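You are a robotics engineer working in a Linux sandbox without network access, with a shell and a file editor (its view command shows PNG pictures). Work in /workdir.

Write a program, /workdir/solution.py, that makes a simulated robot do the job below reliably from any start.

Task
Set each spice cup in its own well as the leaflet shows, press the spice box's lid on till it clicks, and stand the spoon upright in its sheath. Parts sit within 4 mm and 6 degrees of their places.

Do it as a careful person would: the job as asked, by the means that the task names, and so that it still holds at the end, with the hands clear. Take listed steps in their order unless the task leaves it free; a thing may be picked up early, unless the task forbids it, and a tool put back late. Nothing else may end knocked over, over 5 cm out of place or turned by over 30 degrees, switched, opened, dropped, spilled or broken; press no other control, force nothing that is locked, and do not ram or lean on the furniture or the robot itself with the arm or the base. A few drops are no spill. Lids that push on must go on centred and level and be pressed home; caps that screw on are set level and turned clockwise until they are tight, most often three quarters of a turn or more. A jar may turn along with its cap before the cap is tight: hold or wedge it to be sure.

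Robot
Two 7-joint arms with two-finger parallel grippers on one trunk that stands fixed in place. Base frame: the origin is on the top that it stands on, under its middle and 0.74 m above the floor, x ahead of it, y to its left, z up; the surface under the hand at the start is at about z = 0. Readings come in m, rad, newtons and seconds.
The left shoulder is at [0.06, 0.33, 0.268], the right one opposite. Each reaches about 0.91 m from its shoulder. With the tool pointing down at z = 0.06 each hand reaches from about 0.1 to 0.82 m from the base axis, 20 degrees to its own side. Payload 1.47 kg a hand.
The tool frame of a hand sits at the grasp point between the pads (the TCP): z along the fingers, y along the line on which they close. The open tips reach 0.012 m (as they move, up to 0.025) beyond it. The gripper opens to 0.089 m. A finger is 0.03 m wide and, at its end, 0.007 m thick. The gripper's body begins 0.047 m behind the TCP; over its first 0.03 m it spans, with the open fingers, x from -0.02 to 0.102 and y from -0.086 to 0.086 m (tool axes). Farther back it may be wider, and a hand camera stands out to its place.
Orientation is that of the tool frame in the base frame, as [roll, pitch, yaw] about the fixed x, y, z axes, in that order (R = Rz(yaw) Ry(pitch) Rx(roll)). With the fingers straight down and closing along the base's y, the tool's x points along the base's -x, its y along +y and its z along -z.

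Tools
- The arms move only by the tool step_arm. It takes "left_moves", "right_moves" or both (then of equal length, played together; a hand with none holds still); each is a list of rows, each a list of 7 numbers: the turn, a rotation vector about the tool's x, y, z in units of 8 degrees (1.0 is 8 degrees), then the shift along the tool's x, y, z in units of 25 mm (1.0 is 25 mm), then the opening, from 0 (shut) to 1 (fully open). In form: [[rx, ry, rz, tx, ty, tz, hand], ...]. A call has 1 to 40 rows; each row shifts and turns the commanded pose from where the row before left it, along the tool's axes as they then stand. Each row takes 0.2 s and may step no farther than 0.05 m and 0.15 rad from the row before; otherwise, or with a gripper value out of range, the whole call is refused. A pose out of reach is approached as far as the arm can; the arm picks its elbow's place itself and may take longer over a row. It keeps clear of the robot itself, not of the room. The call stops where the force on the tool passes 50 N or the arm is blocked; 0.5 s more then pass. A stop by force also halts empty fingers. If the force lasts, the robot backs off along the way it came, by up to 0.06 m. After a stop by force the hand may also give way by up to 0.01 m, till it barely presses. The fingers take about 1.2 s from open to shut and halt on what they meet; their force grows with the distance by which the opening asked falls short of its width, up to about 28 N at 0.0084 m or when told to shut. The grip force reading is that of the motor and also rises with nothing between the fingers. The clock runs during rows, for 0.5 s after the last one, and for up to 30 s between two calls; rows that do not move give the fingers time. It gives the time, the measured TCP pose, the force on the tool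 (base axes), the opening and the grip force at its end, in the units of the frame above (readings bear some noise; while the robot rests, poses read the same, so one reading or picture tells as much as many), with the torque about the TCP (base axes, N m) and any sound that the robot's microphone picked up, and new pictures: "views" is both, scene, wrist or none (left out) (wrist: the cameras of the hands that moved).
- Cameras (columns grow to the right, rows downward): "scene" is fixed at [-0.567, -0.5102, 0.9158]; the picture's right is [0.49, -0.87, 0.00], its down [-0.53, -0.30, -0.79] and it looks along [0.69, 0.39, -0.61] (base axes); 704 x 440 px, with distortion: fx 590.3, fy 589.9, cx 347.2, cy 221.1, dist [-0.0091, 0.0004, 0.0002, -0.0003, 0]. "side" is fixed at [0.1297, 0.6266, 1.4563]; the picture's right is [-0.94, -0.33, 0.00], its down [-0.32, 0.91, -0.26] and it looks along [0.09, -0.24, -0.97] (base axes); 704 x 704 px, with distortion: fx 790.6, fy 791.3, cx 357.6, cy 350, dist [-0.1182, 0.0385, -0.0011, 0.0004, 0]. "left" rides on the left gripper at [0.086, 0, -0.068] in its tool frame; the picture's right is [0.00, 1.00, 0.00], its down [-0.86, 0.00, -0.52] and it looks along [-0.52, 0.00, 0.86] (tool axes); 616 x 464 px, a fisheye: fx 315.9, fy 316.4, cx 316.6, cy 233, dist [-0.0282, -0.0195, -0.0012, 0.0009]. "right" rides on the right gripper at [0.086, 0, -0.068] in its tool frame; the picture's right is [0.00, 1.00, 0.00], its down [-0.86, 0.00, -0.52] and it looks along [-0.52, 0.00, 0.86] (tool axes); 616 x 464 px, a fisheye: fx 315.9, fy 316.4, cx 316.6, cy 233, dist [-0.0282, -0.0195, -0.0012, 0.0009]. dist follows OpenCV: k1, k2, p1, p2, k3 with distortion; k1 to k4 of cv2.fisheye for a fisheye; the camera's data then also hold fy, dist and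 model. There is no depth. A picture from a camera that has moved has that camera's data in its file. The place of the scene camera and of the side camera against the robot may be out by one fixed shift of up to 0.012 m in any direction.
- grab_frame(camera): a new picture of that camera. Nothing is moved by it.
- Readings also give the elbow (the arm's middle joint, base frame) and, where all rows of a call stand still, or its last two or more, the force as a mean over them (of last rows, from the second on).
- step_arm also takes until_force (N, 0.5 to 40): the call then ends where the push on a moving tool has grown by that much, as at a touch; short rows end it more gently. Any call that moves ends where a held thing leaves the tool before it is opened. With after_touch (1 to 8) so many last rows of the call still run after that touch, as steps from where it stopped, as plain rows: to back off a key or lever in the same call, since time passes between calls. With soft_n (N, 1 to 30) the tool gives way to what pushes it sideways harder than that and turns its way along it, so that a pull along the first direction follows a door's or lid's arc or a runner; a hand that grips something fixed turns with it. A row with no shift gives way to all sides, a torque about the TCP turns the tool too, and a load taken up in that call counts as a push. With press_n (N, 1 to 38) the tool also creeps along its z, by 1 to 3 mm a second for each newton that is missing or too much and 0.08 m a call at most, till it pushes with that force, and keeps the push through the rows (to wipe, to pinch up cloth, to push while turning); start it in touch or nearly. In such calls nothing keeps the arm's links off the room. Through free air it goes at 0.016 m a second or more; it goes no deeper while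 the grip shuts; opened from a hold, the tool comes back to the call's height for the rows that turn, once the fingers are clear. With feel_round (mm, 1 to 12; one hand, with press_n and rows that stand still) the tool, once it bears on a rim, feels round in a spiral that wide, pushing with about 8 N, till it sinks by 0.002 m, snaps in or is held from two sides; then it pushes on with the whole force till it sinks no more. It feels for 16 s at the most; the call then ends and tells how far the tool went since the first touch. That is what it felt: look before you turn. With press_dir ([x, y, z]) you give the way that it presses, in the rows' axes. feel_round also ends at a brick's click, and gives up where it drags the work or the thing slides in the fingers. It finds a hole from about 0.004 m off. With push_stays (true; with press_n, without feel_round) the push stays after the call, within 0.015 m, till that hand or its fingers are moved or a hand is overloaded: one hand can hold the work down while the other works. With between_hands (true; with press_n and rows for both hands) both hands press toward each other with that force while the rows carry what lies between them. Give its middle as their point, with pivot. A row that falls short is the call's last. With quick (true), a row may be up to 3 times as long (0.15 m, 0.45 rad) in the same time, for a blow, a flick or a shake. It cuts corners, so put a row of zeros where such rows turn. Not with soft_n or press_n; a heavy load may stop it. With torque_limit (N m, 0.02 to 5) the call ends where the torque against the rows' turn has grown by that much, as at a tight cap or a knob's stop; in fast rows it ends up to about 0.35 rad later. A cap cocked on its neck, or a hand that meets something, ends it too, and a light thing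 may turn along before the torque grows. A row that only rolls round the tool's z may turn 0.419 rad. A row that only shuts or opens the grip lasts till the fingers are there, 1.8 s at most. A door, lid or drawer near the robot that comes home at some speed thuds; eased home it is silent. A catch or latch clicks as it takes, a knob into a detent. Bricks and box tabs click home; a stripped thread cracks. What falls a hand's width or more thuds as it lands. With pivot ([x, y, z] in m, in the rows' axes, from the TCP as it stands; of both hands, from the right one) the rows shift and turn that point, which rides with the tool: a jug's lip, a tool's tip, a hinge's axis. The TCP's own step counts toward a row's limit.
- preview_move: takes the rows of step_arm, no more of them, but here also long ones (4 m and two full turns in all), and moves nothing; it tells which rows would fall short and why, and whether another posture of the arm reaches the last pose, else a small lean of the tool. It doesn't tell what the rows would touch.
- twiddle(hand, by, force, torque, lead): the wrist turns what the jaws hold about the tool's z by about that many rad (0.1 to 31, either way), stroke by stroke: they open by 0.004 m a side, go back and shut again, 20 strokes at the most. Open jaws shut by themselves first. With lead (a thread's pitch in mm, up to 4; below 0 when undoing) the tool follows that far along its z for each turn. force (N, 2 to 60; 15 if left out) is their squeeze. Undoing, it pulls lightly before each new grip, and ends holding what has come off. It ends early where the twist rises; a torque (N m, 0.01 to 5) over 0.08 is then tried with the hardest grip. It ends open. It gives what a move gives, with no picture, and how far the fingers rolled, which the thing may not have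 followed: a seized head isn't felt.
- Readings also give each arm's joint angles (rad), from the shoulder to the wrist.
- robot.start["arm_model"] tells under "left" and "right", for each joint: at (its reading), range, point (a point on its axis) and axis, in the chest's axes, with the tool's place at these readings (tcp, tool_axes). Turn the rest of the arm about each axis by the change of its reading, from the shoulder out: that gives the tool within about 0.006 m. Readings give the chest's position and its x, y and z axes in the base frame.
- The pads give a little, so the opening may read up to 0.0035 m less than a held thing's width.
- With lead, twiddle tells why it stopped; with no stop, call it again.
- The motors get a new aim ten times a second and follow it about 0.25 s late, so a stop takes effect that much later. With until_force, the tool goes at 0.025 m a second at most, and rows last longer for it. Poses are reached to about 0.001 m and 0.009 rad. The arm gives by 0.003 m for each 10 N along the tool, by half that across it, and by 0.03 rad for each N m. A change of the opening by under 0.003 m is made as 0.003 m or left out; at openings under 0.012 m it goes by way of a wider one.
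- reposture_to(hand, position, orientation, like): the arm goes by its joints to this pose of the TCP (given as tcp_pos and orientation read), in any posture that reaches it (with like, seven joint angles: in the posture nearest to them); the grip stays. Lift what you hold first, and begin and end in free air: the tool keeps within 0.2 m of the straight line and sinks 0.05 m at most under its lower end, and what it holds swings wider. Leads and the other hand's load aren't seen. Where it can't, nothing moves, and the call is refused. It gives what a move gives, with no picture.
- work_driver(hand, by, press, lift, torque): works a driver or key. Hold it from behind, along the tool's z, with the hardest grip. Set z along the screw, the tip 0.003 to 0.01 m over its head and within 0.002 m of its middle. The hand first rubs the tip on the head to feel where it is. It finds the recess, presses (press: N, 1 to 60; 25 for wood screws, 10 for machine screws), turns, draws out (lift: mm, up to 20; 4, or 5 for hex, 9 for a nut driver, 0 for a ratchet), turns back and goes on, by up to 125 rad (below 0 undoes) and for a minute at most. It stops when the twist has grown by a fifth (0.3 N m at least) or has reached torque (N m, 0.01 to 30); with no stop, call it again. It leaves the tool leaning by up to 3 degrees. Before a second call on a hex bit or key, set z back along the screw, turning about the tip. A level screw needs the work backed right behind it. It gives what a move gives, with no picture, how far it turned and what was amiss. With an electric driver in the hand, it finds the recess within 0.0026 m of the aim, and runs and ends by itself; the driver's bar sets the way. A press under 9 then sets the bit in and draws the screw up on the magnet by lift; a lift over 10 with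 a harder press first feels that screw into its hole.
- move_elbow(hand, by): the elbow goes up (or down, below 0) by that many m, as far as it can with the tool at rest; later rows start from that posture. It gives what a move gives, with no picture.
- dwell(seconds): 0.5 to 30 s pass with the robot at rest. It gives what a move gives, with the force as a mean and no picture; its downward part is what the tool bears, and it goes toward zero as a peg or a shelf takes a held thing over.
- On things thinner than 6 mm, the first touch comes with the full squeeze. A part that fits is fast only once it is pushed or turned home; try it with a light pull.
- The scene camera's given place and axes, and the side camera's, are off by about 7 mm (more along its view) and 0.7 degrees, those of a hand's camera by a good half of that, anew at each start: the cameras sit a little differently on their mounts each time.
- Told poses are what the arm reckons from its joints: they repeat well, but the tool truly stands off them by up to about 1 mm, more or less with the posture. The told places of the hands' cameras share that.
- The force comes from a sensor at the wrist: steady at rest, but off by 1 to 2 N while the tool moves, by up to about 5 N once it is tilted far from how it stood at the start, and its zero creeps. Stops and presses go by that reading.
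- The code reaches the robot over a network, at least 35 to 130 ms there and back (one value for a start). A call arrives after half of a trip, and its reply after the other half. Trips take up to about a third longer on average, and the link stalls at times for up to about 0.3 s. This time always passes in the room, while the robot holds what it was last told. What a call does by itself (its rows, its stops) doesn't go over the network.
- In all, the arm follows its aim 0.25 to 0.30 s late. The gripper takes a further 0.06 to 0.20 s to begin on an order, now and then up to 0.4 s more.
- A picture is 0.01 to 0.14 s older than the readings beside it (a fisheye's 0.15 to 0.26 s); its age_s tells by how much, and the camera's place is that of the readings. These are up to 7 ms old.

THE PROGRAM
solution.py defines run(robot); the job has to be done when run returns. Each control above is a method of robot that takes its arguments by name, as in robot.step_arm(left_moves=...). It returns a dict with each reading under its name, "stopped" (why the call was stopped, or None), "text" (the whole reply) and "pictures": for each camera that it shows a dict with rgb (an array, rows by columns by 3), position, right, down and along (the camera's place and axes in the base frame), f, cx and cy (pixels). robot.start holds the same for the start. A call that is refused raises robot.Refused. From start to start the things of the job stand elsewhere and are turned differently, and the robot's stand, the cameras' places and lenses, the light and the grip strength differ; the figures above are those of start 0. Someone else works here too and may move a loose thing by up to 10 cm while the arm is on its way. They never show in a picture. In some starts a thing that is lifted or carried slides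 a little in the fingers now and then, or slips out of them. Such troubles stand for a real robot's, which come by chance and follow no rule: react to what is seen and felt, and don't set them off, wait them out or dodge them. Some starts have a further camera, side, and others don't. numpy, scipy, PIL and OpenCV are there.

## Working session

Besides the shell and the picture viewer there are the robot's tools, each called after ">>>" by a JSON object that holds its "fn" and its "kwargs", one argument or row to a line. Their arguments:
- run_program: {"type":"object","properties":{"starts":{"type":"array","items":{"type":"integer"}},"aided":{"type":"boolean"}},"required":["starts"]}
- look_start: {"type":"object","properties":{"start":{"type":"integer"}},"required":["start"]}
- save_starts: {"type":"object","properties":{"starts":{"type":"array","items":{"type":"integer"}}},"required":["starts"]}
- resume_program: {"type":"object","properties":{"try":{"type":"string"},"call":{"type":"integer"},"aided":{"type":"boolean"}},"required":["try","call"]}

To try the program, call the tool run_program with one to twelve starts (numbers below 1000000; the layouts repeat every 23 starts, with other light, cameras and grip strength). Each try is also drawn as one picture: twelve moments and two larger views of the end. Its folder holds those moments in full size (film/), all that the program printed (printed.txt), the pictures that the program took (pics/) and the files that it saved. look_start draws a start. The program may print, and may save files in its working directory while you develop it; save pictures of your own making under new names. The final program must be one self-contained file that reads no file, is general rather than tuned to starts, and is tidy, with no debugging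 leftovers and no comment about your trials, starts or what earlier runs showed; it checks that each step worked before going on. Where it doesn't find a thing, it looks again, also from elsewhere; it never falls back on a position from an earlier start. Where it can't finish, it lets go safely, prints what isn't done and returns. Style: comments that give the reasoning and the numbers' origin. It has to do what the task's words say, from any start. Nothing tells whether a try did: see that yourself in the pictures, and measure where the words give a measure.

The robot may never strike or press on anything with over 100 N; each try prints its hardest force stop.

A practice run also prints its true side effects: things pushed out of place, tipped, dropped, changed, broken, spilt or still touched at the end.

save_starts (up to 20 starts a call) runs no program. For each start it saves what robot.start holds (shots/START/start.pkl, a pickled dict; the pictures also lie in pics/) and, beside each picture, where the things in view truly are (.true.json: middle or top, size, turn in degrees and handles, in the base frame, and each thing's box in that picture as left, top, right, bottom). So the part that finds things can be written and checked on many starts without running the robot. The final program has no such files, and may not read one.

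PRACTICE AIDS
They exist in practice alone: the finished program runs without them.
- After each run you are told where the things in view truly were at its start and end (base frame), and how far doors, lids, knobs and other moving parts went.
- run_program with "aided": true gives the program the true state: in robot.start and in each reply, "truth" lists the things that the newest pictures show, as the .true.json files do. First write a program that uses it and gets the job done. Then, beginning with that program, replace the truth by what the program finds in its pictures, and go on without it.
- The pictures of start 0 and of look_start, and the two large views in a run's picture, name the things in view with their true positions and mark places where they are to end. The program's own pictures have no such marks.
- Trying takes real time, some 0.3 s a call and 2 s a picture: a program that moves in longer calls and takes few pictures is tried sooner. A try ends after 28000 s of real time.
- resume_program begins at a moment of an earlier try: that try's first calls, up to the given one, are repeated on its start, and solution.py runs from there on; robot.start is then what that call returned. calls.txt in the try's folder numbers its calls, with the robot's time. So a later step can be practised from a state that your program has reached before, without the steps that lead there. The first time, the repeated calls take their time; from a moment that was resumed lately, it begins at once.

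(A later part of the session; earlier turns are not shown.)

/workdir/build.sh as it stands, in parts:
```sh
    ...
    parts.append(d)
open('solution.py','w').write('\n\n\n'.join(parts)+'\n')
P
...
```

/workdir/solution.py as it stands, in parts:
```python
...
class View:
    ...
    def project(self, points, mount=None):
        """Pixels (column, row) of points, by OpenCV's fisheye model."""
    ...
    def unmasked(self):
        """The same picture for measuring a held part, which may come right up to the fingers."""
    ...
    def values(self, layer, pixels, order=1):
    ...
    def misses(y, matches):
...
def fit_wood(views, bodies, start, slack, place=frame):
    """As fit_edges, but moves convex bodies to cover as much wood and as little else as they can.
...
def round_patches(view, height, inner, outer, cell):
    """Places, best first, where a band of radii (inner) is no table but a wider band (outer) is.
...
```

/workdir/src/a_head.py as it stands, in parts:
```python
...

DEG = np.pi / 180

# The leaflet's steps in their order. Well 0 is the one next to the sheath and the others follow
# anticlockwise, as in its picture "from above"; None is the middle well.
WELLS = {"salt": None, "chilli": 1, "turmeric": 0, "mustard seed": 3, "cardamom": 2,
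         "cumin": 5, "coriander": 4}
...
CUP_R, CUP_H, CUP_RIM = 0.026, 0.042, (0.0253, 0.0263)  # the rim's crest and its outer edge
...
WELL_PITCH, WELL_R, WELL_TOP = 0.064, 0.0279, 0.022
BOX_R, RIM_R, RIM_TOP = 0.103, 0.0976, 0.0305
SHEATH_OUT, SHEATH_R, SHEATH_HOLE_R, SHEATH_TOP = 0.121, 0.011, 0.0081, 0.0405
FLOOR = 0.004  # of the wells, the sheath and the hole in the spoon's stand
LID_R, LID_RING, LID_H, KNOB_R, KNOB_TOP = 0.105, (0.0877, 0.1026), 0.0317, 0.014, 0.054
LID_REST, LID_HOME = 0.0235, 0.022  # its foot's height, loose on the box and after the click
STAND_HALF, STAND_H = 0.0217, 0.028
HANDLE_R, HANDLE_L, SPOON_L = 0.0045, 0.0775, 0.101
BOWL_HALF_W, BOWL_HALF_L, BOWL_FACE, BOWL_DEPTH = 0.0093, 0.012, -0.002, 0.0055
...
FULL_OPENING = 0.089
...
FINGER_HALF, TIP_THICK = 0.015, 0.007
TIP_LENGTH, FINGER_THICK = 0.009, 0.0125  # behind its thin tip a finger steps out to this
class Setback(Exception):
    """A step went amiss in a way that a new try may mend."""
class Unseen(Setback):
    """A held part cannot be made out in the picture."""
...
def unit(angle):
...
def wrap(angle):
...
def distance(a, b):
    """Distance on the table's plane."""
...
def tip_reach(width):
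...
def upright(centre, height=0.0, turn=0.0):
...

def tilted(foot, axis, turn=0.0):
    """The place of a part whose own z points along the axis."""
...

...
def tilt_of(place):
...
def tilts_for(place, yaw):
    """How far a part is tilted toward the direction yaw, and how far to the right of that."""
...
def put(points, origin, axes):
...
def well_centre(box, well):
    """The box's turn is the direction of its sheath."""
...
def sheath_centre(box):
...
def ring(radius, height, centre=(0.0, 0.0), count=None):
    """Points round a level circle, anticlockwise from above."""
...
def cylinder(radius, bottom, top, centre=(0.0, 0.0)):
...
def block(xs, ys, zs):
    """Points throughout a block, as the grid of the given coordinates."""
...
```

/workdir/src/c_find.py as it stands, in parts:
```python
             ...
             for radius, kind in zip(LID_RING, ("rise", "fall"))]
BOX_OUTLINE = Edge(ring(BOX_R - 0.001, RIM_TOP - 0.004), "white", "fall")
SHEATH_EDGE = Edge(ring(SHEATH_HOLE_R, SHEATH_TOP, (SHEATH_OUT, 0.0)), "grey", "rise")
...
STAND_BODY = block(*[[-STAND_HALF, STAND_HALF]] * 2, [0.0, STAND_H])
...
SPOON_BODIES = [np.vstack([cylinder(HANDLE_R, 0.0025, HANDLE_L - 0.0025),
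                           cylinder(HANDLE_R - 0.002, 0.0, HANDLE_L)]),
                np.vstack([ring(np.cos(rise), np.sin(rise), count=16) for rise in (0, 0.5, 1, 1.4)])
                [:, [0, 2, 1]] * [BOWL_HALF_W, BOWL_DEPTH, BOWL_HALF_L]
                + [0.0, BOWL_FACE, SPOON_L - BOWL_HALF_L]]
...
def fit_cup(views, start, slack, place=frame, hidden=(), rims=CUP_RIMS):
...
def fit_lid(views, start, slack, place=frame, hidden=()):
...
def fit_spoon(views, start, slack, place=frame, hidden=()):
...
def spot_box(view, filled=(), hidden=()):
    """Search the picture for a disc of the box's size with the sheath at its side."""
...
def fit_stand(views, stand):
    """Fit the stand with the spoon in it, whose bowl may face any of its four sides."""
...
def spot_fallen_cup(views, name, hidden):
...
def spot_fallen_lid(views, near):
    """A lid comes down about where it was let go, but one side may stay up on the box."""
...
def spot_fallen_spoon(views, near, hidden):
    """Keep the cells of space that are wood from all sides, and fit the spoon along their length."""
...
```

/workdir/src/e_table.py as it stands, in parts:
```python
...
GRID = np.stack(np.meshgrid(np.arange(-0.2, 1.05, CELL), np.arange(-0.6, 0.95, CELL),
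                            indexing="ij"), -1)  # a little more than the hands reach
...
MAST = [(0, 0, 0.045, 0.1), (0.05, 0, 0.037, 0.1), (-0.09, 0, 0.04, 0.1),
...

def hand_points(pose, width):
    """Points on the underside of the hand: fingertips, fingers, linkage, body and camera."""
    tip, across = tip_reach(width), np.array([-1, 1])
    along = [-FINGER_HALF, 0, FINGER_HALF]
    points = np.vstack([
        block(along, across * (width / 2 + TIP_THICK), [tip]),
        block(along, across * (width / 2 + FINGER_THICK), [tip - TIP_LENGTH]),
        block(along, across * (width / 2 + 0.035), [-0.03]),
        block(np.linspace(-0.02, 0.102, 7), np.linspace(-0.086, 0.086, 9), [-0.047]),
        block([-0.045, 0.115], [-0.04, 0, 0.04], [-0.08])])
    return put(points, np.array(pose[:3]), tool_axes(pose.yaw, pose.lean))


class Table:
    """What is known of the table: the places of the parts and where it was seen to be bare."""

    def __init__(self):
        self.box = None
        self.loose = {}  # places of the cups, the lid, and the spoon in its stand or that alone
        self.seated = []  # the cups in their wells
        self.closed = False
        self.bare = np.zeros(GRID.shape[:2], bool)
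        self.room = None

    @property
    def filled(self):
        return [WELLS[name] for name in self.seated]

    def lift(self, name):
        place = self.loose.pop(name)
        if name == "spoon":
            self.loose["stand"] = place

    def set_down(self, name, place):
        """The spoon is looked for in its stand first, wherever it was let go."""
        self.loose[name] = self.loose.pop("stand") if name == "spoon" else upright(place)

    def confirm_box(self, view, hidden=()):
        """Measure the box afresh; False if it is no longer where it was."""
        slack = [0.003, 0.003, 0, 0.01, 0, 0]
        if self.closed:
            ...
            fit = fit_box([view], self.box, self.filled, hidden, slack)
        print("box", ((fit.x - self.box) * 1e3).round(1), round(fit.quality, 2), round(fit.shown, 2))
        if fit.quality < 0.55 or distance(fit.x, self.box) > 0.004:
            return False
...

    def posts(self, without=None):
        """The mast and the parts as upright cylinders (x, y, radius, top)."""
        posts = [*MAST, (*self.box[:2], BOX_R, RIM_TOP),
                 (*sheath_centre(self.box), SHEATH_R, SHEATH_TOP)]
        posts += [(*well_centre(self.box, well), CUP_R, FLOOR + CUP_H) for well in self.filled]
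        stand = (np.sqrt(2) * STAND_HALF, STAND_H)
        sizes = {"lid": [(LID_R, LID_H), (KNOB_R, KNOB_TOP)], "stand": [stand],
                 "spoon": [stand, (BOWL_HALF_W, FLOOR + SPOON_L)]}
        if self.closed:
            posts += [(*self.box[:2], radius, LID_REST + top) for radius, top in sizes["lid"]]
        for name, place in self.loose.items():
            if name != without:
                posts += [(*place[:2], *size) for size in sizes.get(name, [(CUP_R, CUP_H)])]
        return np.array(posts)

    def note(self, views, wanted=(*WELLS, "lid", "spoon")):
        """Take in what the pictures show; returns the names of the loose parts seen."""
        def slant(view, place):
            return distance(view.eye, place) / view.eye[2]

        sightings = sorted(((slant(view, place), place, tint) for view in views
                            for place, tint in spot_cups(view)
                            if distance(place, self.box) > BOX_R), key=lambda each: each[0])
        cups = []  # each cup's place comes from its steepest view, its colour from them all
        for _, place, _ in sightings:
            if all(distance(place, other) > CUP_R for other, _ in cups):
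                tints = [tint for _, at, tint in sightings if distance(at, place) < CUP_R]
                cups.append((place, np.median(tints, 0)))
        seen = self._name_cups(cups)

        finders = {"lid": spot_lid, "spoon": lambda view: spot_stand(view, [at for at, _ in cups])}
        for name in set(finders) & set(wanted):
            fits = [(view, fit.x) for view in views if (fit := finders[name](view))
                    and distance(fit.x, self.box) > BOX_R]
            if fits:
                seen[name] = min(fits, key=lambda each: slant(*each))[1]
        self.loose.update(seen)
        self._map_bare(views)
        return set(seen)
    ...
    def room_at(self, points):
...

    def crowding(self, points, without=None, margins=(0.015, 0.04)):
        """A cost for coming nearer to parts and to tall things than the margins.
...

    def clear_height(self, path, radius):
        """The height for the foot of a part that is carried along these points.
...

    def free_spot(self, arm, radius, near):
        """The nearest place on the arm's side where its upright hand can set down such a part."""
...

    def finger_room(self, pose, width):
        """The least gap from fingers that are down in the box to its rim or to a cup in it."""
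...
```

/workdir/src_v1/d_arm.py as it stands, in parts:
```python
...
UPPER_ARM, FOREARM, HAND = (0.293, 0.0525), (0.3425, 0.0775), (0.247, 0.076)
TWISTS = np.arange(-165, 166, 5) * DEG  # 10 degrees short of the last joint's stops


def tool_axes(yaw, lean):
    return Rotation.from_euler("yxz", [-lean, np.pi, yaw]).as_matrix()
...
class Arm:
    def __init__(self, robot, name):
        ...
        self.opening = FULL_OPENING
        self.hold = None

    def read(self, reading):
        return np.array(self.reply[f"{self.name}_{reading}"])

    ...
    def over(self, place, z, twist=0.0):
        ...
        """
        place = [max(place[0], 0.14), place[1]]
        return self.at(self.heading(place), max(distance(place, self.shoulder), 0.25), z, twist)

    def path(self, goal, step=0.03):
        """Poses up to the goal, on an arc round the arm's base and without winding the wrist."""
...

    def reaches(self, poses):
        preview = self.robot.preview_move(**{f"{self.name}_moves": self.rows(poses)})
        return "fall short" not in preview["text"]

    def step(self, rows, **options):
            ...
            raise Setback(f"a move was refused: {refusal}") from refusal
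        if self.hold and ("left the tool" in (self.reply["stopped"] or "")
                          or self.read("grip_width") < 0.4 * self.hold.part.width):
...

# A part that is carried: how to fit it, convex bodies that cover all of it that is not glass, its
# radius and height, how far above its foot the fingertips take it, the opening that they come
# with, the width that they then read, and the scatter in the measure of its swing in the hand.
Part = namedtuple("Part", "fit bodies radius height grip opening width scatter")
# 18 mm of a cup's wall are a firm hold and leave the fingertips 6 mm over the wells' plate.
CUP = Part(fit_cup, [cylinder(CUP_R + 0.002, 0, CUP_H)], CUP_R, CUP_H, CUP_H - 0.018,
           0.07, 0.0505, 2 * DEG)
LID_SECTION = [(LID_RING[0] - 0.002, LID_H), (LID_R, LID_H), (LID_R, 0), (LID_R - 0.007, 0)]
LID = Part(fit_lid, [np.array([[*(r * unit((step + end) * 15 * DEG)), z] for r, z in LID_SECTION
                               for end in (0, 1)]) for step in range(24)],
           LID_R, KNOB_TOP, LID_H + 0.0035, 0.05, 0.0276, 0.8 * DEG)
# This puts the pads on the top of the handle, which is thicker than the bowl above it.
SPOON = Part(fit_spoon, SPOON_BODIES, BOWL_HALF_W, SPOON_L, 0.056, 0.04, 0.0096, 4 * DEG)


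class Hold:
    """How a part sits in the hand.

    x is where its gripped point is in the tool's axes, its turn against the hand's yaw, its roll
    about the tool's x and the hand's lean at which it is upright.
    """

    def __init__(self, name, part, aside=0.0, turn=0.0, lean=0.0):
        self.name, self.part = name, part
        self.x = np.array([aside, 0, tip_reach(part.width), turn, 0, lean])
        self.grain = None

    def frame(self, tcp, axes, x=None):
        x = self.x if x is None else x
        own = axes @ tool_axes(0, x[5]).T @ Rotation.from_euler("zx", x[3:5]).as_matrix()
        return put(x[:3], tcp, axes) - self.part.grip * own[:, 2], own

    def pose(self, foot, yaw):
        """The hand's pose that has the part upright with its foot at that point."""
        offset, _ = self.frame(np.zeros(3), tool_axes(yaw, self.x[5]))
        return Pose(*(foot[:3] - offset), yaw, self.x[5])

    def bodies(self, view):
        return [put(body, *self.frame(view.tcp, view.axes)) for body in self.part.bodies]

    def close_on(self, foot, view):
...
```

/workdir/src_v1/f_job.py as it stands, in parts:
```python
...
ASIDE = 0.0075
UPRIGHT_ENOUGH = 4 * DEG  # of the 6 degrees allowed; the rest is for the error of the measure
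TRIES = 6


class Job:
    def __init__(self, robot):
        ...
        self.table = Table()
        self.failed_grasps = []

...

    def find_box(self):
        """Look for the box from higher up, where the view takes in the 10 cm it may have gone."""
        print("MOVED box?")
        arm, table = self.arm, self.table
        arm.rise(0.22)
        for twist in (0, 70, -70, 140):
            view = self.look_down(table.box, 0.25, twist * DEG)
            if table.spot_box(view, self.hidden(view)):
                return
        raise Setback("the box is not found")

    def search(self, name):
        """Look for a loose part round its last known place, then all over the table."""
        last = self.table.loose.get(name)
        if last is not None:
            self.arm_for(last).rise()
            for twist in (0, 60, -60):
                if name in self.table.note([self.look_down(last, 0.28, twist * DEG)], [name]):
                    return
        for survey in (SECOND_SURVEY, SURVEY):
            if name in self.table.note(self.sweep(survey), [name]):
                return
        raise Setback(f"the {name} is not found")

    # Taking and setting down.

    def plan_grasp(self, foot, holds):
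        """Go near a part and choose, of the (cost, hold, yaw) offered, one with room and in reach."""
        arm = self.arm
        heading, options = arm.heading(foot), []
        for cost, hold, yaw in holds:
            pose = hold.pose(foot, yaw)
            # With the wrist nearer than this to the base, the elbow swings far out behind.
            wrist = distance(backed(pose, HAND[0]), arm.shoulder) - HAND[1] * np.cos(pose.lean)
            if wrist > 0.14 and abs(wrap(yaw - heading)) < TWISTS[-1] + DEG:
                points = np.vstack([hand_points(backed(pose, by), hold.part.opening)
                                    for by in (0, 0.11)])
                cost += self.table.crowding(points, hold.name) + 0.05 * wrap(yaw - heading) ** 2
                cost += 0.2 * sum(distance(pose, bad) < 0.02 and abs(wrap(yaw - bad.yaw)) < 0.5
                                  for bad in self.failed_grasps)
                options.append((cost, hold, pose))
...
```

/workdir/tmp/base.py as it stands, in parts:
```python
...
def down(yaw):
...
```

```bash
cd /workdir && python - <<'P'
def sub(f,a,b,n=1):
    s=open(f).read(); assert s.count(a)>=1,(f,a); assert n==0 or s.count(a)==n,(f,a,s.count(a)); open(f,'w').write(s.replace(a,b))
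D='src/d_arm.py'
sub(D,'''        self.hold = None

    def read''','''        self.hold = None
        self.clicks = 0

    def read''')
sub(D,'''        if self.hold and ("left the tool"''','''        self.clicks += "snap" in (self.reply.get("heard") or "")
        if self.hold and ("left the tool"''')
s=open(D).read()
i=s.index('# A part that is carried')
s=s[:i]+'''# A part that is carried: how to fit it, convex bodies that cover all of it that is not glass, its
# radius and height, how far above its foot the fingertips take it, the opening that they come
# with, the width that they then read, and the scatter in the measure of its swing in the hand.
Part = namedtuple("Part", "fit bodies radius height grip opening width scatter")
# 18 mm of a cup's wall are a firm hold and leave the fingertips 6 mm over the wells' plate.
CUP = Part(fit_cup, [cylinder(CUP_R + 0.002, 0, CUP_H)], CUP_R, CUP_H, CUP_H - 0.018,
           0.07, 0.0505, 2 * DEG)
LID_SECTION = [(LID_RING[0] - 0.002, LID_H), (LID_R, LID_H), (LID_R, 0), (LID_R - 0.007, 0)]
LID = Part(fit_lid, [np.array([[*(r * unit((step + end) * 15 * DEG)), z] for r, z in LID_SECTION
                               for end in (0, 1)]) for step in range(24)],
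           LID_R, KNOB_TOP, LID_H + 0.0035, 0.05, 0.0276, 0.8 * DEG)
# This puts the pads on the top of the handle, which is thicker than the bowl above it.
SPOON = Part(fit_spoon, SPOON_BODIES, BOWL_HALF_W, SPOON_L, 0.056, 0.04, 0.0096, 4 * DEG)
PARTS = {"lid": LID, "spoon": SPOON, **dict.fromkeys(WELLS, CUP)}


class Hold:
    """How a part at some place is taken by a hand of that yaw and lean, and then sits in it.

    x is where its gripped point is in the tool's axes, its turn against the hand's yaw, its roll
    about the tool's x and the hand's lean at which it is upright.
    """

    def __init__(self, name, place, yaw, lean=0.0, aside=0.0, opening=None):
        self.name, self.part = name, PARTS[name]
        self.opening = opening or self.part.opening
        tilt, roll = tilts_for(place, yaw)
        # The fingertips have to pass the widest line of a cup that lies on its side.
        deeper = 0.4 * CUP_R * max(0.0, np.sin(tilt - lean)) if self.part is CUP else 0.0
        self.depth = self.part.height - self.part.grip + 2 * deeper  # how far it is in the hand
        self.x = np.array([aside, 0, tip_reach(self.part.width) - deeper, place[3] - yaw, roll,
                           lean - tilt])
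        self.grain = None

    def frame(self, tcp, axes, x=None):
        x = self.x if x is None else x
        own = axes @ tool_axes(0, x[5]).T @ Rotation.from_euler("zx", x[3:5]).as_matrix()
        return put(x[:3], tcp, axes) - self.part.grip * own[:, 2], own

    def pose(self, place, yaw):
        """The hand's pose that has the part at that place, or as near its tilt as it can lean."""
        lean = max(self.x[5] + tilts_for(place, yaw)[0], LEANS[0])
        offset, _ = self.frame(np.zeros(3), tool_axes(yaw, lean))
        return Pose(*(place[:3] - offset), yaw, lean)

    def bodies(self, view):
        return [put(body, *self.frame(view.tcp, view.axes)) for body in self.part.bodies]

    def close_on(self, place, pose, view):
        """The fingers have just shut on the part at that place, and so centred and squared it."""
        gripped = put(np.array([0, 0, self.part.grip]), *frame(place))
        self.x[:3] = (gripped - view.tcp) @ view.axes * [1, 0, 1]
        self.x[4:] = 0.0, pose.lean - tilts_for(place, pose.yaw)[0]
        self.grain = self._grain(view, self.x)

    def measure(self, view):
        """Flat pads leave a part free to slide along them and to swing about their line."""
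        if self.part is CUP:
            x = self._follow_grain(view)
        else:
            slack = [0.0005 + 0.004 * abs(np.sin(self.x[5])), 0.001, 0.004, 0, 0.01, 0.08]
            fit = self.part.fit([view.unmasked()], self.x, slack,
                                lambda x: self.frame(view.tcp, view.axes, x))
            print("hold", self.name, ((fit.x - self.x) * 1e3).round(1), round(fit.quality, 2))  # DEV
            x = fit.x if fit.quality > 0.45 else None
        if x is None:
            raise Unseen(f"the {self.name} cannot be made out in the hand")
        if abs(x[2] - self.x[2]) > 0.0015 or abs(x[5] - self.x[5]) > self.part.scatter:  # DEV
            print("MOVED in hand", self.name, ((x - self.x) * 1e3).round(1).tolist())  # DEV
        self.x[[0, 2]] = x[[0, 2]]
        if abs(x[5] - self.x[5]) > self.part.scatter:
            self.x[5] = x[5]

    def _follow_grain(self, view):
        """The pads hide too much of a cup's rim, so it is followed by the grain of its spice."""
        def match(x):
            # A swing shifts the grain much as a slide does, and is the less likely of the two.
            return np.corrcoef(self.grain, self._grain(view, x))[0, 1] - abs(x[5] - self.x[5])

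        # The grain matches itself by 0.45 or more, and by chance by up to 0.25.
        if match(self.x) > 0.45:
            return self.x
        best = max((self.x + [0, 0, slide, 0, 0, swing * DEG] for swing in np.arange(-12, 13, 1.5)
                    for slide in np.arange(-0.008, 0.014, 0.0004)), key=match)
        print("grain", round(match(self.x), 2), round(match(best), 2))  # DEV
        return best if match(best) > 0.3 else None

    def _grain(self, view, x):
        patch = block(*[np.arange(-0.015, 0.015, 0.0007)] * 2, [CUP_H - 0.004])
        return view.values(view.layers["grain"],
                           view.project(put(patch, *self.frame(view.tcp, view.axes, x))))
'''
open(D,'w').write(s)
sub(D,'''TWISTS = np.arange(-165, 166, 5) * DEG  # 10 degrees short of the last joint's stops
''','''TWISTS = np.arange(-165, 166, 5) * DEG  # 10 degrees short of the last joint's stops
# With the fingertips at the table, a hand that leans farther touches it with wrist or camera.
LEANS = np.arange(-60, 26, 5) * DEG
''')
sub(D,'''        place = [max(place[0], 0.14), place[1]]
        return self.at(self.heading(place), max(distance(place, self.shoulder), 0.25), z, twist)
''','''        place = [max(place[0], 0.14), place[1]]
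        return self.at(self.heading(place), max(distance(place, self.shoulder), 0.25), z,
                       np.clip(wrap(twist), *TWISTS[[0, -1]]))
''')
sub(D,'''    def reaches(self, poses):
        preview = self.robot.preview_move(**{f"{self.name}_moves": self.rows(poses)})
        return "fall short" not in preview["text"]
''','''    def reaches(self, first, *more):
        """Whether the arm can go to these poses in turn. A preview's rows may be long ones."""
        rows = self.rows([*self.path(first)[::-4][::-1], *more])
        return "fall short" not in self.robot.preview_move(**{f"{self.name}_moves": rows})["text"]
''')

E='src/e_table.py'
s=open(E).read()
i=s.index('def hand_points'); j=s.index('    def confirm_box')
s=s[:i]+'''def hand_points(pose, width):
    """Points on the outside of the hand."""
    tip, across = tip_reach(width), np.array([-1, 1])
    along = [-FINGER_HALF, 0, FINGER_HALF]
    points = np.vstack([
        block(along, across * (width / 2 + TIP_THICK), [tip]),
        block(along, across * (width / 2 + FINGER_THICK), [tip - TIP_LENGTH]),
        block(along, across * (width / 2 + 0.03), [-0.03]),  # the fingers' linkage
        block([-0.02, 0, 0.02], across * (width / 2 + 0.042), [-0.047]),
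        block([0.05, 0.075, 0.102], [-0.025, 0, 0.025], [-0.047]),  # the camera
        block([0.115], across * 0.025, [-0.08]),
        block([-0.04, 0.04], [-0.055, 0, 0.055], [-0.075]),  # the body
        cylinder(0.05, -0.2, -0.13),
        ring(HAND[1] + 0.045, -HAND[0], count=16)])  # the wrist, to whichever side it stands out
    return put(points, np.array(pose[:3]), tool_axes(pose.yaw, pose.lean))


class Table:
    """What is known of the table: the places of the parts and where it was seen to be bare."""

    def __init__(self):
        self.box = None
        self.loose = {}  # places of the standing cups, the lid, and the spoon in its stand
        self.lost = {}  # last known places of parts that slipped or are no longer seen there
        self.stand = None  # its place once the spoon is out of it
        self.seated = []  # the cups in their wells
        self.closed = False
        self.bare = np.zeros(GRID.shape[:2], bool)
        self.room = None

    @property
    def filled(self):
        return [WELLS[name] for name in self.seated]

    def home(self, name):
        """Where a part is to be set down. The leaflet has the spoon's bowl edgewise to the box."""
        if name == "lid":
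            return upright(self.box, LID_REST)
        if name == "spoon":
            return upright(sheath_centre(self.box), FLOOR, self.box[3])
        return upright(well_centre(self.box, WELLS[name]), FLOOR)

    def is_home(self, name, place):
        return (np.linalg.norm(place[:3] - self.home(name)[:3]) < 0.004
                and tilt_of(place) < UPRIGHT_ENOUGH)

    def lose(self, name, place):
        self.loose.pop(name, None)
        self.lost[name] = place

'''+s[j:]
open(E,'w').write(s)
sub(E,'''        print("box", ((fit.x - self.box) * 1e3).round(1), round(fit.quality, 2), round(fit.shown, 2))
''','''        print("box", ((fit.x - self.box) * 1e3).round(1), round(fit.quality, 2), round(fit.shown, 2))  # DEV
''')
s=open(E).read()
i=s.index('    def posts'); j=s.index('    def note')
s=s[:i]+'''    def posts(self, without=None):
        """The mast and the parts as upright cylinders (x, y, radius, top)."""
        posts = [*MAST, (*self.box[:2], BOX_R, BOX_SHOULDER),
                 (*sheath_centre(self.box), SHEATH_R, SHEATH_TOP)]
        posts += [(*well_centre(self.box, well), CUP_R, FLOOR + CUP_H) for well in self.filled]
        stand = (np.sqrt(2) * STAND_HALF, STAND_H)
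        sizes = {"lid": [(LID_R, LID_H), (KNOB_R, KNOB_TOP)],
                 "spoon": [stand, (BOWL_HALF_W, FLOOR + SPOON_L)]}
        if self.closed:
            posts += [(*self.box[:2], radius, LID_REST + top) for radius, top in sizes["lid"]]
        if self.stand is not None:
            posts.append((*self.stand[:2], *stand))
        for name, place in self.loose.items():
            if name != without:
                posts += [(*place[:2], *size) for size in sizes.get(name, [(CUP_R, CUP_H)])]
        return np.array(posts)

    def lookalikes(self):
        """Bodies round the known things that could be taken for a fallen part, or hide some of it."""
        cups = [*map(self.home, self.seated),
                *(place for name, place in self.loose.items() if name in WELLS)]
        bodies = [put(ring(CUP_R, CUP_H), *frame(cup)) for cup in cups]
        bodies.append(cylinder(SHEATH_R, 0, SHEATH_TOP, sheath_centre(self.box)))
        return bodies + [put(1.1 * STAND_BODY, *frame(stand))
                         for stand in (self.stand, self.loose.get("spoon")) if stand is not None]

    def strays(self, views):
        """Places of small things that lie where the table was bare."""
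        posts, found = self.posts(), []
        for view in views:
            for spot in round_patches(view, CUP_R / 2, (0, 0.015), (0.04, 0.05), 0.002):
                if (self.room_at(spot[None])[0] > 0.02
                        and (distance(spot, posts) - posts[:, 2]).min() > 0.01
                        and all(distance(spot, other) > 0.05 for other in found)):
                    found.append(spot)
        return found

'''+s[j:]
i=s.index('    def crowding'); j=s.index('    def clear_height')
s=s[:i]+'''    def crowding(self, points, without=None):
        """A cost for coming within 15 mm of parts and within 40 mm of tall things.

        Meeting a part costs more than several near misses. Tall things count little, as they lean
        away, and the tallest, the leaflet, ends 0.27 m up.
        """
        posts = self.posts(without)
        gaps = np.maximum(distance(points[:, None], posts) - posts[:, 2],
                          points[:, None, 2] - posts[:, 3]).min(0)
        room = self.room_at(points[points[:, 2] < 0.27]).min(initial=1.0)
        return (np.sum(np.maximum(0, 1 - gaps / 0.015) ** 2) + 3 * np.sum(gaps < 0)
                + 0.15 * max(0, 1 - room / 0.04) ** 2)

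'''+s[j:]
i=s.index('    def free_spot'); j=s.index('    def finger_room')
s=s[:i]+'''    def free_spots(self, arm, radius):
        """The best places on the arm's side to set down such a part, each with a cost."""
        spots = GRID[::6, ::6].reshape(-1, 2)
        posts = self.posts()
        gap = (distance(spots[:, None], posts) - posts[:, 2]).min(1) - radius
        reach = distance(spots, arm.shoulder)
        lack = sum(np.maximum(0, want) for want in
                   (0.05 - gap, radius + 0.07 - self.room_at(spots), 0.25 - reach, reach - 0.6,
                    0.16 - spots[:, 0], -np.sign(arm.shoulder[1]) * spots[:, 1] - 0.05))
        costs = 20 * lack + distance(spots, arm.pose)
        return [(costs[index], spots[index]) for index in np.argsort(costs)[:50]]

'''+s[j:]
open(E,'w').write(s)
sub('src/a_head.py',"BOX_R, RIM_R, RIM_TOP = 0.103, 0.0976, 0.0305","BOX_R, BOX_SHOULDER, RIM_R, RIM_TOP = 0.103, 0.0265, 0.0976, 0.0305")
sub('src/c_find.py',"ring(BOX_R - 0.001, RIM_TOP - 0.004)","ring(BOX_R - 0.001, BOX_SHOULDER)")
sub('src/a_head.py',"DEG = np.pi / 180\n","DEG = np.pi / 180\nUPRIGHT_ENOUGH = 4 * DEG  # of the 6 degrees allowed; the rest is for the error of the measure\n")

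F='src/f_job.py'
s=open(F).read()
s=s.replace('UPRIGHT_ENOUGH = 4 * DEG  # of the 6 degrees allowed; the rest is for the error of the measure\n','')
i=s.index('    def find_box')
s=s[:i]+'''    def find_box(self):
        """Look for the box from higher up, where the view takes in the 10 cm it may have gone."""
        print("MOVED box?")  # DEV
        arm, table = self.arm, self.table
        arm.rise(0.22)
        for twist in (0, 70, -70, 140):
            view = self.look_down(table.box, 0.25, twist * DEG)
            if table.spot_box(view, self.hidden(view)):
                return
        raise Setback("the box is not found")

    def look_round(self, spot, sides):
        """Slanting pictures of a spot from these directions; from high up where there is no room."""
        arm, views = self.arm, []
        for twist in sorted(wrap(np.array(sides) - arm.heading(spot))):
            pose = arm.over(spot[:2] + 0.05 * unit(arm.heading(spot) + twist), 0.16, twist)
            if self.table.crowding(hand_points(pose, FULL_OPENING)) > 0.15:
                pose = arm.over(spot, 0.26, twist)
            arm.go(pose, 0.04)
            views.append(arm.look())
        return views

    def find_fallen(self, name, spot):
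        """Look at a spot from all round for a part that is not standing on the table."""
        arm = self.arm_for(spot)
        arm.rise()
        arm.opening = FULL_OPENING
        sides = arm.heading(spot) + np.array([-135, -45, 45, 135]) * DEG
        for _ in range(2):  # the second round is centred on what the first has found
            views, hidden = self.look_round(spot, sides), self.table.lookalikes()
            if name == "lid":
                fit = spot_fallen_lid(views, spot)
            elif name == "spoon":
                fit = spot_fallen_spoon(views, spot, hidden)
            else:
                fit = spot_fallen_cup(views, name, hidden)
            if not fit:
                return None
            foot, axes = frame(fit.x)
            spot = foot + PARTS[name].height / 2 * axes[:, 2]
            print("MOVED fallen", name, spot.round(4), round(tilt_of(fit.x) / DEG), round(fit.quality, 2))  # DEV
            if name in WELLS:  # a cup is measured by its mouth
                sides = np.arctan2(axes[1, 2], axes[0, 2]) + np.array([-45, 0, 45]) * DEG
        return fit.x

    def search(self, name):
        """Find a part, round its last known place first and then all over the table."""
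        table, last = self.table, self.table.lost.get(name)
        for survey in (None, SECOND_SURVEY, SURVEY)[last is None:]:
            if survey:
                views, spots = self.sweep(survey), []
            else:
                self.arm_for(last).rise()
                self.arm.opening = FULL_OPENING
                views, spots = [self.look_down(last, 0.28, twist * DEG) for twist in (-30, 30)], [last]
            if name in table.note(views, [name]):
                return table.loose[name]
            for spot in [*spots, *table.strays(views)][:3]:
                if (place := self.find_fallen(name, spot)) is not None:
                    table.lose(name, place)
                    return place
        raise Setback(f"the {name} is not found")

    # Taking and setting down.

    def choose(self, options):
        """Of the (cost, hold, place, yaw) offered, the best for which the hand has room and reach."""
        arm, rated = self.arm, []
        for cost, hold, place, yaw in options:
            pose = hold.pose(place, yaw)
            twist = wrap(yaw - arm.heading(place))
            # With the wrist nearer than this to the base, the elbow swings far out behind.
            wrist = distance(backed(pose, HAND[0]), arm.shoulder) - HAND[1] * np.cos(pose.lean)
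            if wrist > 0.14 and abs(twist) < TWISTS[-1] + DEG:
                points = np.vstack([hand_points(backed(pose, by), hold.opening)
                                    for by in (0, HOVER / 2, HOVER)])
                cost += self.table.crowding(points, hold.name) + 0.05 * twist ** 2
                cost += 0.5 * sum(distance(pose, bad) < 0.02 and abs(wrap(yaw - bad.yaw)) < 0.4
                                  for bad in self.failed_poses)
                rated.append((cost, hold, place, pose, twist))
        for cost, hold, place, pose, twist in sorted(rated, key=lambda each: each[0])[:60]:
            if arm.reaches(arm.over(place, TRAVEL_Z, twist), backed(pose, HOVER), pose):
                print("chosen", round(cost, 2), round(twist / DEG), round(pose.lean / DEG), hold.x[0], hold.opening)  # DEV
                return hold, place, pose.yaw
        raise Setback("no grasp or place is within reach")

    def approach(self, name, place, holds):
        """Hover over a part, ready for the best of the (cost, hold, yaw) that holds offers."""
        arm = self.arm_for(place)
        arm.rise()
        arm.go(arm.over(place, TRAVEL_Z), 0.04)
        arm.square_up()
        hold, _, yaw = self.choose((cost, hold, place, yaw) for cost, hold, yaw in holds(name, place))
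        self.failed_poses.append(hold.pose(place, yaw))  # till the part is in the hand
        arm.opening = hold.opening
        twist = wrap(yaw - arm.heading(place))
        if abs(twist) > 45 * DEG:
            arm.go(arm.over(place, TRAVEL_Z, twist))
        arm.go(backed(hold.pose(place, yaw), HOVER))
        return hold, yaw

    def take(self, hold, place, yaw):
        """From a hover: look once more from just over the part, go down round it and grip it."""
        arm, table, part, name = self.arm, self.table, hold.part, hold.name
        arm.go(backed(hold.pose(place, yaw), hold.depth + 0.015), 0.015)
        view, slack = arm.look(), [0.003, 0.003, 0, 0, 0, 0]
        if name not in table.loose:
            fit = part.fit([view], place, slack, hidden=table.lookalikes())
        elif part is SPOON:
            fit = fit_wood([view], [*SPOON_BODIES, STAND_BODY - [0, 0, FLOOR]], [place], slack)
        else:
            fit = part.fit([view], place, slack)
        print("pre", name, ((fit.x - place)[:2] * 1e3).round(1), round(fit.quality, 2))  # DEV
        if fit.quality < 0.55 or distance(fit.x, place) > 0.005:
            table.lose(name, place)
            raise Setback(f"the {name} is not where it was")
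        if arm.feel(hold.pose(fit.x, yaw)) > 0.004:
            raise Setback(f"a finger met something at the {name}")
        if abs(arm.grip(0.0) - part.width) > 0.004:
            arm.grip(hold.opening)
            raise Setback(f"the fingers missed the {name}")
        view = arm.look()
        hold.close_on(fit.x, arm.pose, view)
        self.failed_poses.clear()
        arm.hold = hold
        if part is SPOON and name in table.loose:
            table.stand = table.loose[name]
        table.lose(name, fit.x)

    def fallen_holds(self, name, place):
        """Holds whose pads meet a tilted part about squarely, with the camera on its top's side."""
        part = PARTS[name]
        for yaw in self.arm.heading(place) + TWISTS:
            tilt, roll = tilts_for(place, yaw)
            if abs(roll) < 18 * DEG and tilt > -30 * DEG:
                for lean in LEANS[abs(LEANS) < 30 * DEG]:
                    cost = 3 * abs(roll) + 2 * abs(lean - tilt)
                    yield cost, Hold(name, place, yaw, lean), yaw
                    for aside in (0, ASIDE, -ASIDE) if part is CUP and abs(lean - tilt) < 0.1 else ():
                        yield cost + 0.3, Hold(name, place, yaw, lean, aside, CUP_RELEASE + 0.003), yaw

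    def fetch(self, name, holds):
        """Take a cup or the lid upright in an upright hand; False if it has fallen into its place."""
        table = self.table
        for _ in range(6):
            place = table.loose[name] if name in table.loose else self.search(name)
            if table.is_home(name, place):
                return False
            standing = name in table.loose
            hold, yaw = self.approach(name, place, holds if standing else self.fallen_holds)
            if standing:  # it may have been moved while the arm was on its way
                if name not in table.note([self.arm.look()], [name]):
                    table.lose(name, place)
                if name not in table.loose or distance(table.loose[name], place) > 0.012:
                    print("MOVED", name)  # DEV
                    continue
                place = table.loose[name]
            self.take(hold, place, yaw)
            if standing and abs(hold.x[5]) < UPRIGHT_ENOUGH:
                return True
            self.set_aside()  # a leaning hand has no room at the box, so it takes the part anew
        raise Setback(f"the {name} cannot be taken upright")

    def carry(self, place, yaw):
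        """Lift the held part just clear of what lies on the way and bring it over the place."""
        arm, hold = self.arm, self.arm.hold
        goal, radius = hold.pose(place, yaw), max(hold.part.radius, 0.04)
        tipping = abs(goal.lean - arm.pose.lean)
        way = [each[:2] for each in (arm.foot, *arm.path(goal), place)]
        height = self.table.clear_height(way, radius) + radius * tipping
        if arm.foot[2] < height:
            arm.lift(height - arm.foot[2])
        goal = goal._replace(z=goal.z + height - place[2])
        if tipping > 20 * DEG:  # the hand leans over only where its room has been checked
            arm.go(goal._replace(lean=arm.pose.lean), 0.02)
        arm.go(goal, 0.02)

    def lower(self, place, yaw):
        """Set the held part down at that place; returns how much higher it came to rest."""
        arm = self.arm
        arm.feel(arm.hold.pose(raised(place, -0.005), yaw), 3.0)
        print("high", round((arm.foot[2] - place[2]) * 1e3, 1))  # DEV
        return arm.foot[2] - place[2]

    def let_go(self, opening):
        arm = self.arm
        depth, arm.hold = arm.hold.depth, None
        arm.grip(opening)
        arm.go(backed(arm.pose, depth + 0.012), 0.006)

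    def set_aside(self):
        """Stand the held cup or lid on a free part of the table, or lay the spoon down there."""
        arm, hold, table = self.arm, self.arm.hold, self.table

        def options():
            for cost, spot in table.free_spots(arm, max(hold.part.radius, 0.04)):
                for yaw in arm.heading(spot) + TWISTS[3::6]:
                    if hold.part is not SPOON:
                        yield cost, hold, upright(spot), yaw
                    else:
                        rise = max(0.0, hold.x[5] + np.pi / 2 - LEANS[-1])
                        axis = [*(np.cos(rise) * unit(yaw)), np.sin(rise)]
                        yield cost, hold, tilted([*spot, HANDLE_R], axis), yaw

        _, place, yaw = self.choose(options())
        self.carry(place, yaw)
        arm.go(hold.pose(raised(place, 0.035), yaw), 0.01)  # high enough for any slide in the hand
        self.lower(place, yaw)
        table.lose(hold.name, place)
        if hold.part is not SPOON:
            table.loose[hold.name] = place
        self.let_go(hold.part.opening)

    def put_home(self, hover, leeway, choose_yaw):
        """Line the held part up that far over its place, and lower it to within the leeway of it."""
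        arm, hold, table = self.arm, self.arm.hold, self.table
        for _ in range(4):
            yaw = choose_yaw()
            self.carry(table.home(hold.name), yaw)
            for _ in range(2):  # the second look is from nearer, and sees any late slide
                view = arm.look()
                hold.measure(view)
                if not table.confirm_box(view, self.hidden(view)):
                    self.find_box()
                    break
                arm.go(hold.pose(raised(table.home(hold.name), hover), yaw), 0.008)
            else:
                if -0.003 < self.lower(table.home(hold.name), yaw) < leeway:
                    return
        raise Setback(f"the {hold.name} does not go down into its place")

    def roomiest_yaw(self):
        arm, home = self.arm, self.table.home(self.arm.hold.name)
        return self.choose((0.0, arm.hold, home, yaw) for yaw in arm.heading(home) + TWISTS)[2]

    # The leaflet's steps.

    def plan_seat(self, hold):
        """The cost and the yaw that leave the fingers room in the box and the hand outside it."""
        table, home = self.table, self.table.home(hold.name)
        heading = self.arm.heading(home)

        def cost(twist):
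            pose = hold.pose(home, heading + twist)
            points = hand_points(pose, CUP_RELEASE)
            return (max(0.0, 1 - table.finger_room(pose, CUP_RELEASE) / 0.004)
                    + table.crowding(points[points[:, 2] > 0.06]) + 0.04 * twist ** 2)

        return min((cost(twist), heading + twist) for twist in TWISTS)

    def cup_holds(self, name, place):
        """Near the arm's base the hand has to lean out, best toward its camera's side."""
        aside = min((0.0, ASIDE, -ASIDE), key=lambda aside: (
            self.plan_seat(Hold(name, place, 0.0, aside=aside))[0] + 0.15 * (aside != 0)))
        for twist in TWISTS[::3]:
            yaw = self.arm.heading(place) + twist
            yield 0.0, Hold(name, place, yaw, aside=aside), yaw
            yield 0.3, Hold(name, place, yaw, aside=aside, opening=CUP_RELEASE + 0.003), yaw
            for lean in np.sign(np.cos(twist)) * np.arange(5, 36, 5) * DEG:
                yield 0.3 + 0.5 * abs(lean) + (lean < 0), Hold(name, place, yaw, lean), yaw

    def seat_cup(self, name):
        table = self.table
        if name not in table.seated:
            if self.fetch(name, self.cup_holds):
                # A cup that misses its well stands 18 mm too high. One that is up to 11 mm short is
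                # well inside it, with a finger's step on the next cup, and slides down when let go.
                self.put_home(WELL_TOP - FLOOR + 0.008, 0.012,
                              lambda: self.plan_seat(self.arm.hold)[1])
                self.let_go(CUP_RELEASE)
            table.seated.append(name)
        self.check_cup(name)

    def check_cup(self, name):
        arm, table = self.arm, self.table
        arm.rise(0.14)
        for again in (False, True):
            if again:
                self.find_box()
            home = table.home(name)
            view = self.look_down(home, 0.16) if again else arm.look()
            fit = fit_cup([view], home, [0.002, 0.002, 0, 0, 0, 0])
            print("cup", name, ((fit.x - home)[:2] * 1e3).round(1), round(fit.quality, 2))  # DEV
            if fit.quality > 0.57 and table.is_home(name, fit.x):  # an empty well gives 0.5
                return
        table.seated.remove(name)
        table.lose(name, home)
        raise Setback(f"the {name} is not seen in its well")

    def lid_holds(self, name, place):
        for yaw in self.arm.heading(place) + TWISTS[::3]:
            yield 0.0, Hold(name, place, yaw), yaw

    def close_box(self):
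        table = self.table
        if not table.closed:
            if self.fetch("lid", self.lid_holds):
                # A lid that rides on the rim instead of going round it stands 7 mm too high.
                self.put_home(0.018, 0.004, self.roomiest_yaw)
                self.let_go(LID.opening)
            table.closed = True
        if not (self.check_lid() and self.press_lid() and self.check_lid()):
            table.closed = False
            table.lose("lid", table.home("lid"))
            raise Setback("the lid is not on the box as it should be")

    def check_lid(self):
        """Whether the lid lies level and centred on the box, which may have been moved with it."""
        arm, table = self.arm, self.table
        arm.rise(0.15)
        arm.opening = FULL_OPENING
        view = self.look_down(table.box, 0.15, arm.polar(arm.pose)[3])
        if not table.confirm_box(view):
            try:
                self.find_box()
            except Setback:
                return False
            view = self.look_down(table.box, 0.15)
        fit = fit_lid([view], table.home("lid"), [0.003] * 3 + [0, 0.03, 0.03])
        print("lid", ((fit.x - table.home("lid")) * 1e3).round(1), fit.quality)  # DEV
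        # With one side up on the rim it would be tilted by 2 degrees.
        return fit.quality > 0.6 and table.is_home("lid", fit.x) and tilt_of(fit.x) < 1.2 * DEG

    def press_lid(self):
        """Press on the middle of the knob with the shut fingers, harder each time, till it clicks."""
        arm = self.arm
        top = Pose(*self.table.box[:2], LID_REST + KNOB_TOP + tip_reach(0), arm.pose.yaw)
        arm.grip(0.0)
        arm.go(top._replace(z=top.z + 0.008), 0.015)
        arm.feel(top._replace(z=top.z - 0.006))
        if abs(arm.pose.z - top.z) > 0.004:
            raise Setback("the knob is not felt where it was seen")
        for force in (20, 30, 40):
            arm.feel(top._replace(z=top.z - 0.02), force)
            print("press", force, arm.reply.get("heard"), arm.pose.z - top.z)  # DEV
            arm.go(top._replace(z=top.z + 0.004), 0.008)
            if any(each.clicks for each in self.arms):
                return True
        return False

    def spoon_holds(self, name, place):
        """From above, the pads take the bowl by its faces, from either side."""
        if tilt_of(place) > 25 * DEG:
            yield from self.fallen_holds(name, place)
            return
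        heading, home = self.arm.heading(place), self.table.home(name)
        for turn in (0.0, np.pi):
            yaw = heading + np.clip(wrap(place[3] - turn - heading), *TWISTS[[0, -1]])
            twist = wrap(home[3] - turn - self.arm.heading(home))
            hold = Hold(name, place, yaw, tilts_for(place, yaw)[0])
            yield 0.05 * twist ** 2 + 3 * abs(wrap(place[3] - turn - yaw)), hold, yaw

    def find_spoon(self):
        """The spoon's place. In its stand, two slanting views tell which way its bowl faces."""
        table = self.table
        for _ in range(3):
            place = table.loose["spoon"] if "spoon" in table.loose else self.search("spoon")
            if "spoon" not in table.loose:
                return place
            arm = self.arm_for(place)
            arm.rise()
            arm.opening = SPOON.opening
            views = [self.look_down(place, TRAVEL_Z, twist * DEG) for twist in (45, -45)]
            if "spoon" in table.note(views[-1:], ["spoon"]):
                fit = fit_stand(views, table.loose["spoon"])
                print("stand", fit.x, fit.quality)  # DEV
                if fit.quality > 0.85:
                    table.loose["spoon"] = fit.x
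                    return raised(fit.x, FLOOR)
            else:
                table.lose("spoon", place)
        raise Setback("the spoon does not stay in its place")

    def spoon_yaw(self):
        arm, home = self.arm, self.table.home("spoon")
        if abs(arm.hold.x[5]) > 25 * DEG:
            return self.roomiest_yaw()
        return arm.over(home, 0, home[3] - arm.hold.x[3] - arm.heading(home)).yaw

    def stand_spoon(self):
        """A spoon that was lying goes in from the side first, and is then set right from above."""
        table = self.table
        for _ in range(4):
            place = self.find_spoon()
            hold, yaw = self.approach("spoon", place, self.spoon_holds)
            self.take(hold, place, yaw)
            if hold.x[5] < LEANS[0] - 15 * DEG:  # too far from upright to enter the sheath
                self.set_aside()
                continue
            # A spoon that misses the sheath's mouth stands 36 mm too high.
            self.put_home(SHEATH_TOP - FLOOR + 0.012, 0.024, self.spoon_yaw)
            table.lose("spoon", table.home("spoon"))
            self.let_go(0.03)
            if abs(hold.x[5]) < 25 * DEG and self.check_spoon():
                return
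        raise Setback("the spoon does not stand upright in its sheath")

    def check_spoon(self):
        """Seen from over the box, the spoon stands clear against the table."""
        arm, table, home = self.arm, self.table, self.table.home("spoon")
        arm.rise()
        views = [self.look_down(home, TRAVEL_Z, home[3] + side * DEG - arm.heading(home))
                 for side in (130, 230)]
        fit = fit_spoon(views, home, [0.002, 0.002, 0.002, 0, 0.05, 0.05], hidden=table.lookalikes())
        print("spoon", ((fit.x - home) * 1e3).round(1), round(fit.quality, 2), round(fit.shown, 2))  # DEV
        return fit.quality > 0.6 and fit.shown > 0.3 and table.is_home("spoon", fit.x)

    def persist(self, step):
        """Try a step till it works, each time with an empty hand."""
        for tries_left in reversed(range(TRIES)):
            try:
                if self.arm.hold:
                    self.set_aside()
                return step()
            except Setback as setback:
                print(f"Setback: {setback}.")
                if isinstance(setback, Slip):
                    self.table.lose(setback.name, setback.place)
                if not tries_left:
                    raise


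def run(robot):
    job = Job(robot)
    steps = [("finding the parts", job.prepare),
             *((f"setting the {name} in its well", partial(job.seat_cup, name)) for name in WELLS),
             ("pressing the lid on", job.close_box),
             ("standing the spoon in its sheath", job.stand_spoon)]
    try:
        while steps:
            job.persist(steps[0][1])
            steps.pop(0)
    except Setback:
        print("Not done:", "; ".join(name for name, _ in steps))
        with suppress(Setback):
            if job.arm.hold:
                job.set_aside()
    with suppress(Setback):
        job.arm.park()
'''
s=s.replace('self.failed_grasps = []','self.failed_poses = []').replace('TRIES = 6\n',"HOVER = 0.11  # how far back from a grasp the hand comes in, along its fingers\nTRIES = 6\n")
open(F,'w').write(s)
sub('src/a_head.py','''def tilted(foot''','''def raised(place, by):
    return place + [0, 0, by, 0, 0, 0]


def tilted(foot''')

# build: strip DEV lines in the clean build
s=open('build.sh').read()
s=s.replace("open('solution.py','w')","else:\n    parts=['\\n'.join(l for l in p.split('\\n') if not l.endswith('# DEV')) for p in parts]\nopen('solution.py','w')")
open('build.sh','w').write(s)
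P
cat build.sh
```

```text
#!/bin/bash
cd /workdir
python - "$@" <<'P'
import glob,sys
parts=[open(f).read().strip('\n') for f in sorted(glob.glob('src/[a-z]_*.py'))]
if 'dev' in sys.argv:
    d=open('tmp/dev.py').read().strip('\n')
    if len(sys.argv)>2:
        import pickle,base64
        S=pickle.load(open(f'runs/{sys.argv[2]}/snaps.pkl','rb')); print(list(S))
        d=d.replace('_STATE = None','_STATE = '+repr(base64.b64encode(S[int(sys.argv[3])])))
    parts.append(d)
else:
    parts=['\n'.join(l for l in p.split('\n') if not l.endswith('# DEV')) for p in parts]
open('solution.py','w').write('\n\n\n'.join(parts)+'\n')
P
python -c "import ast;ast.parse(open('/workdir/solution.py').read())"; wc -l solution.py
```

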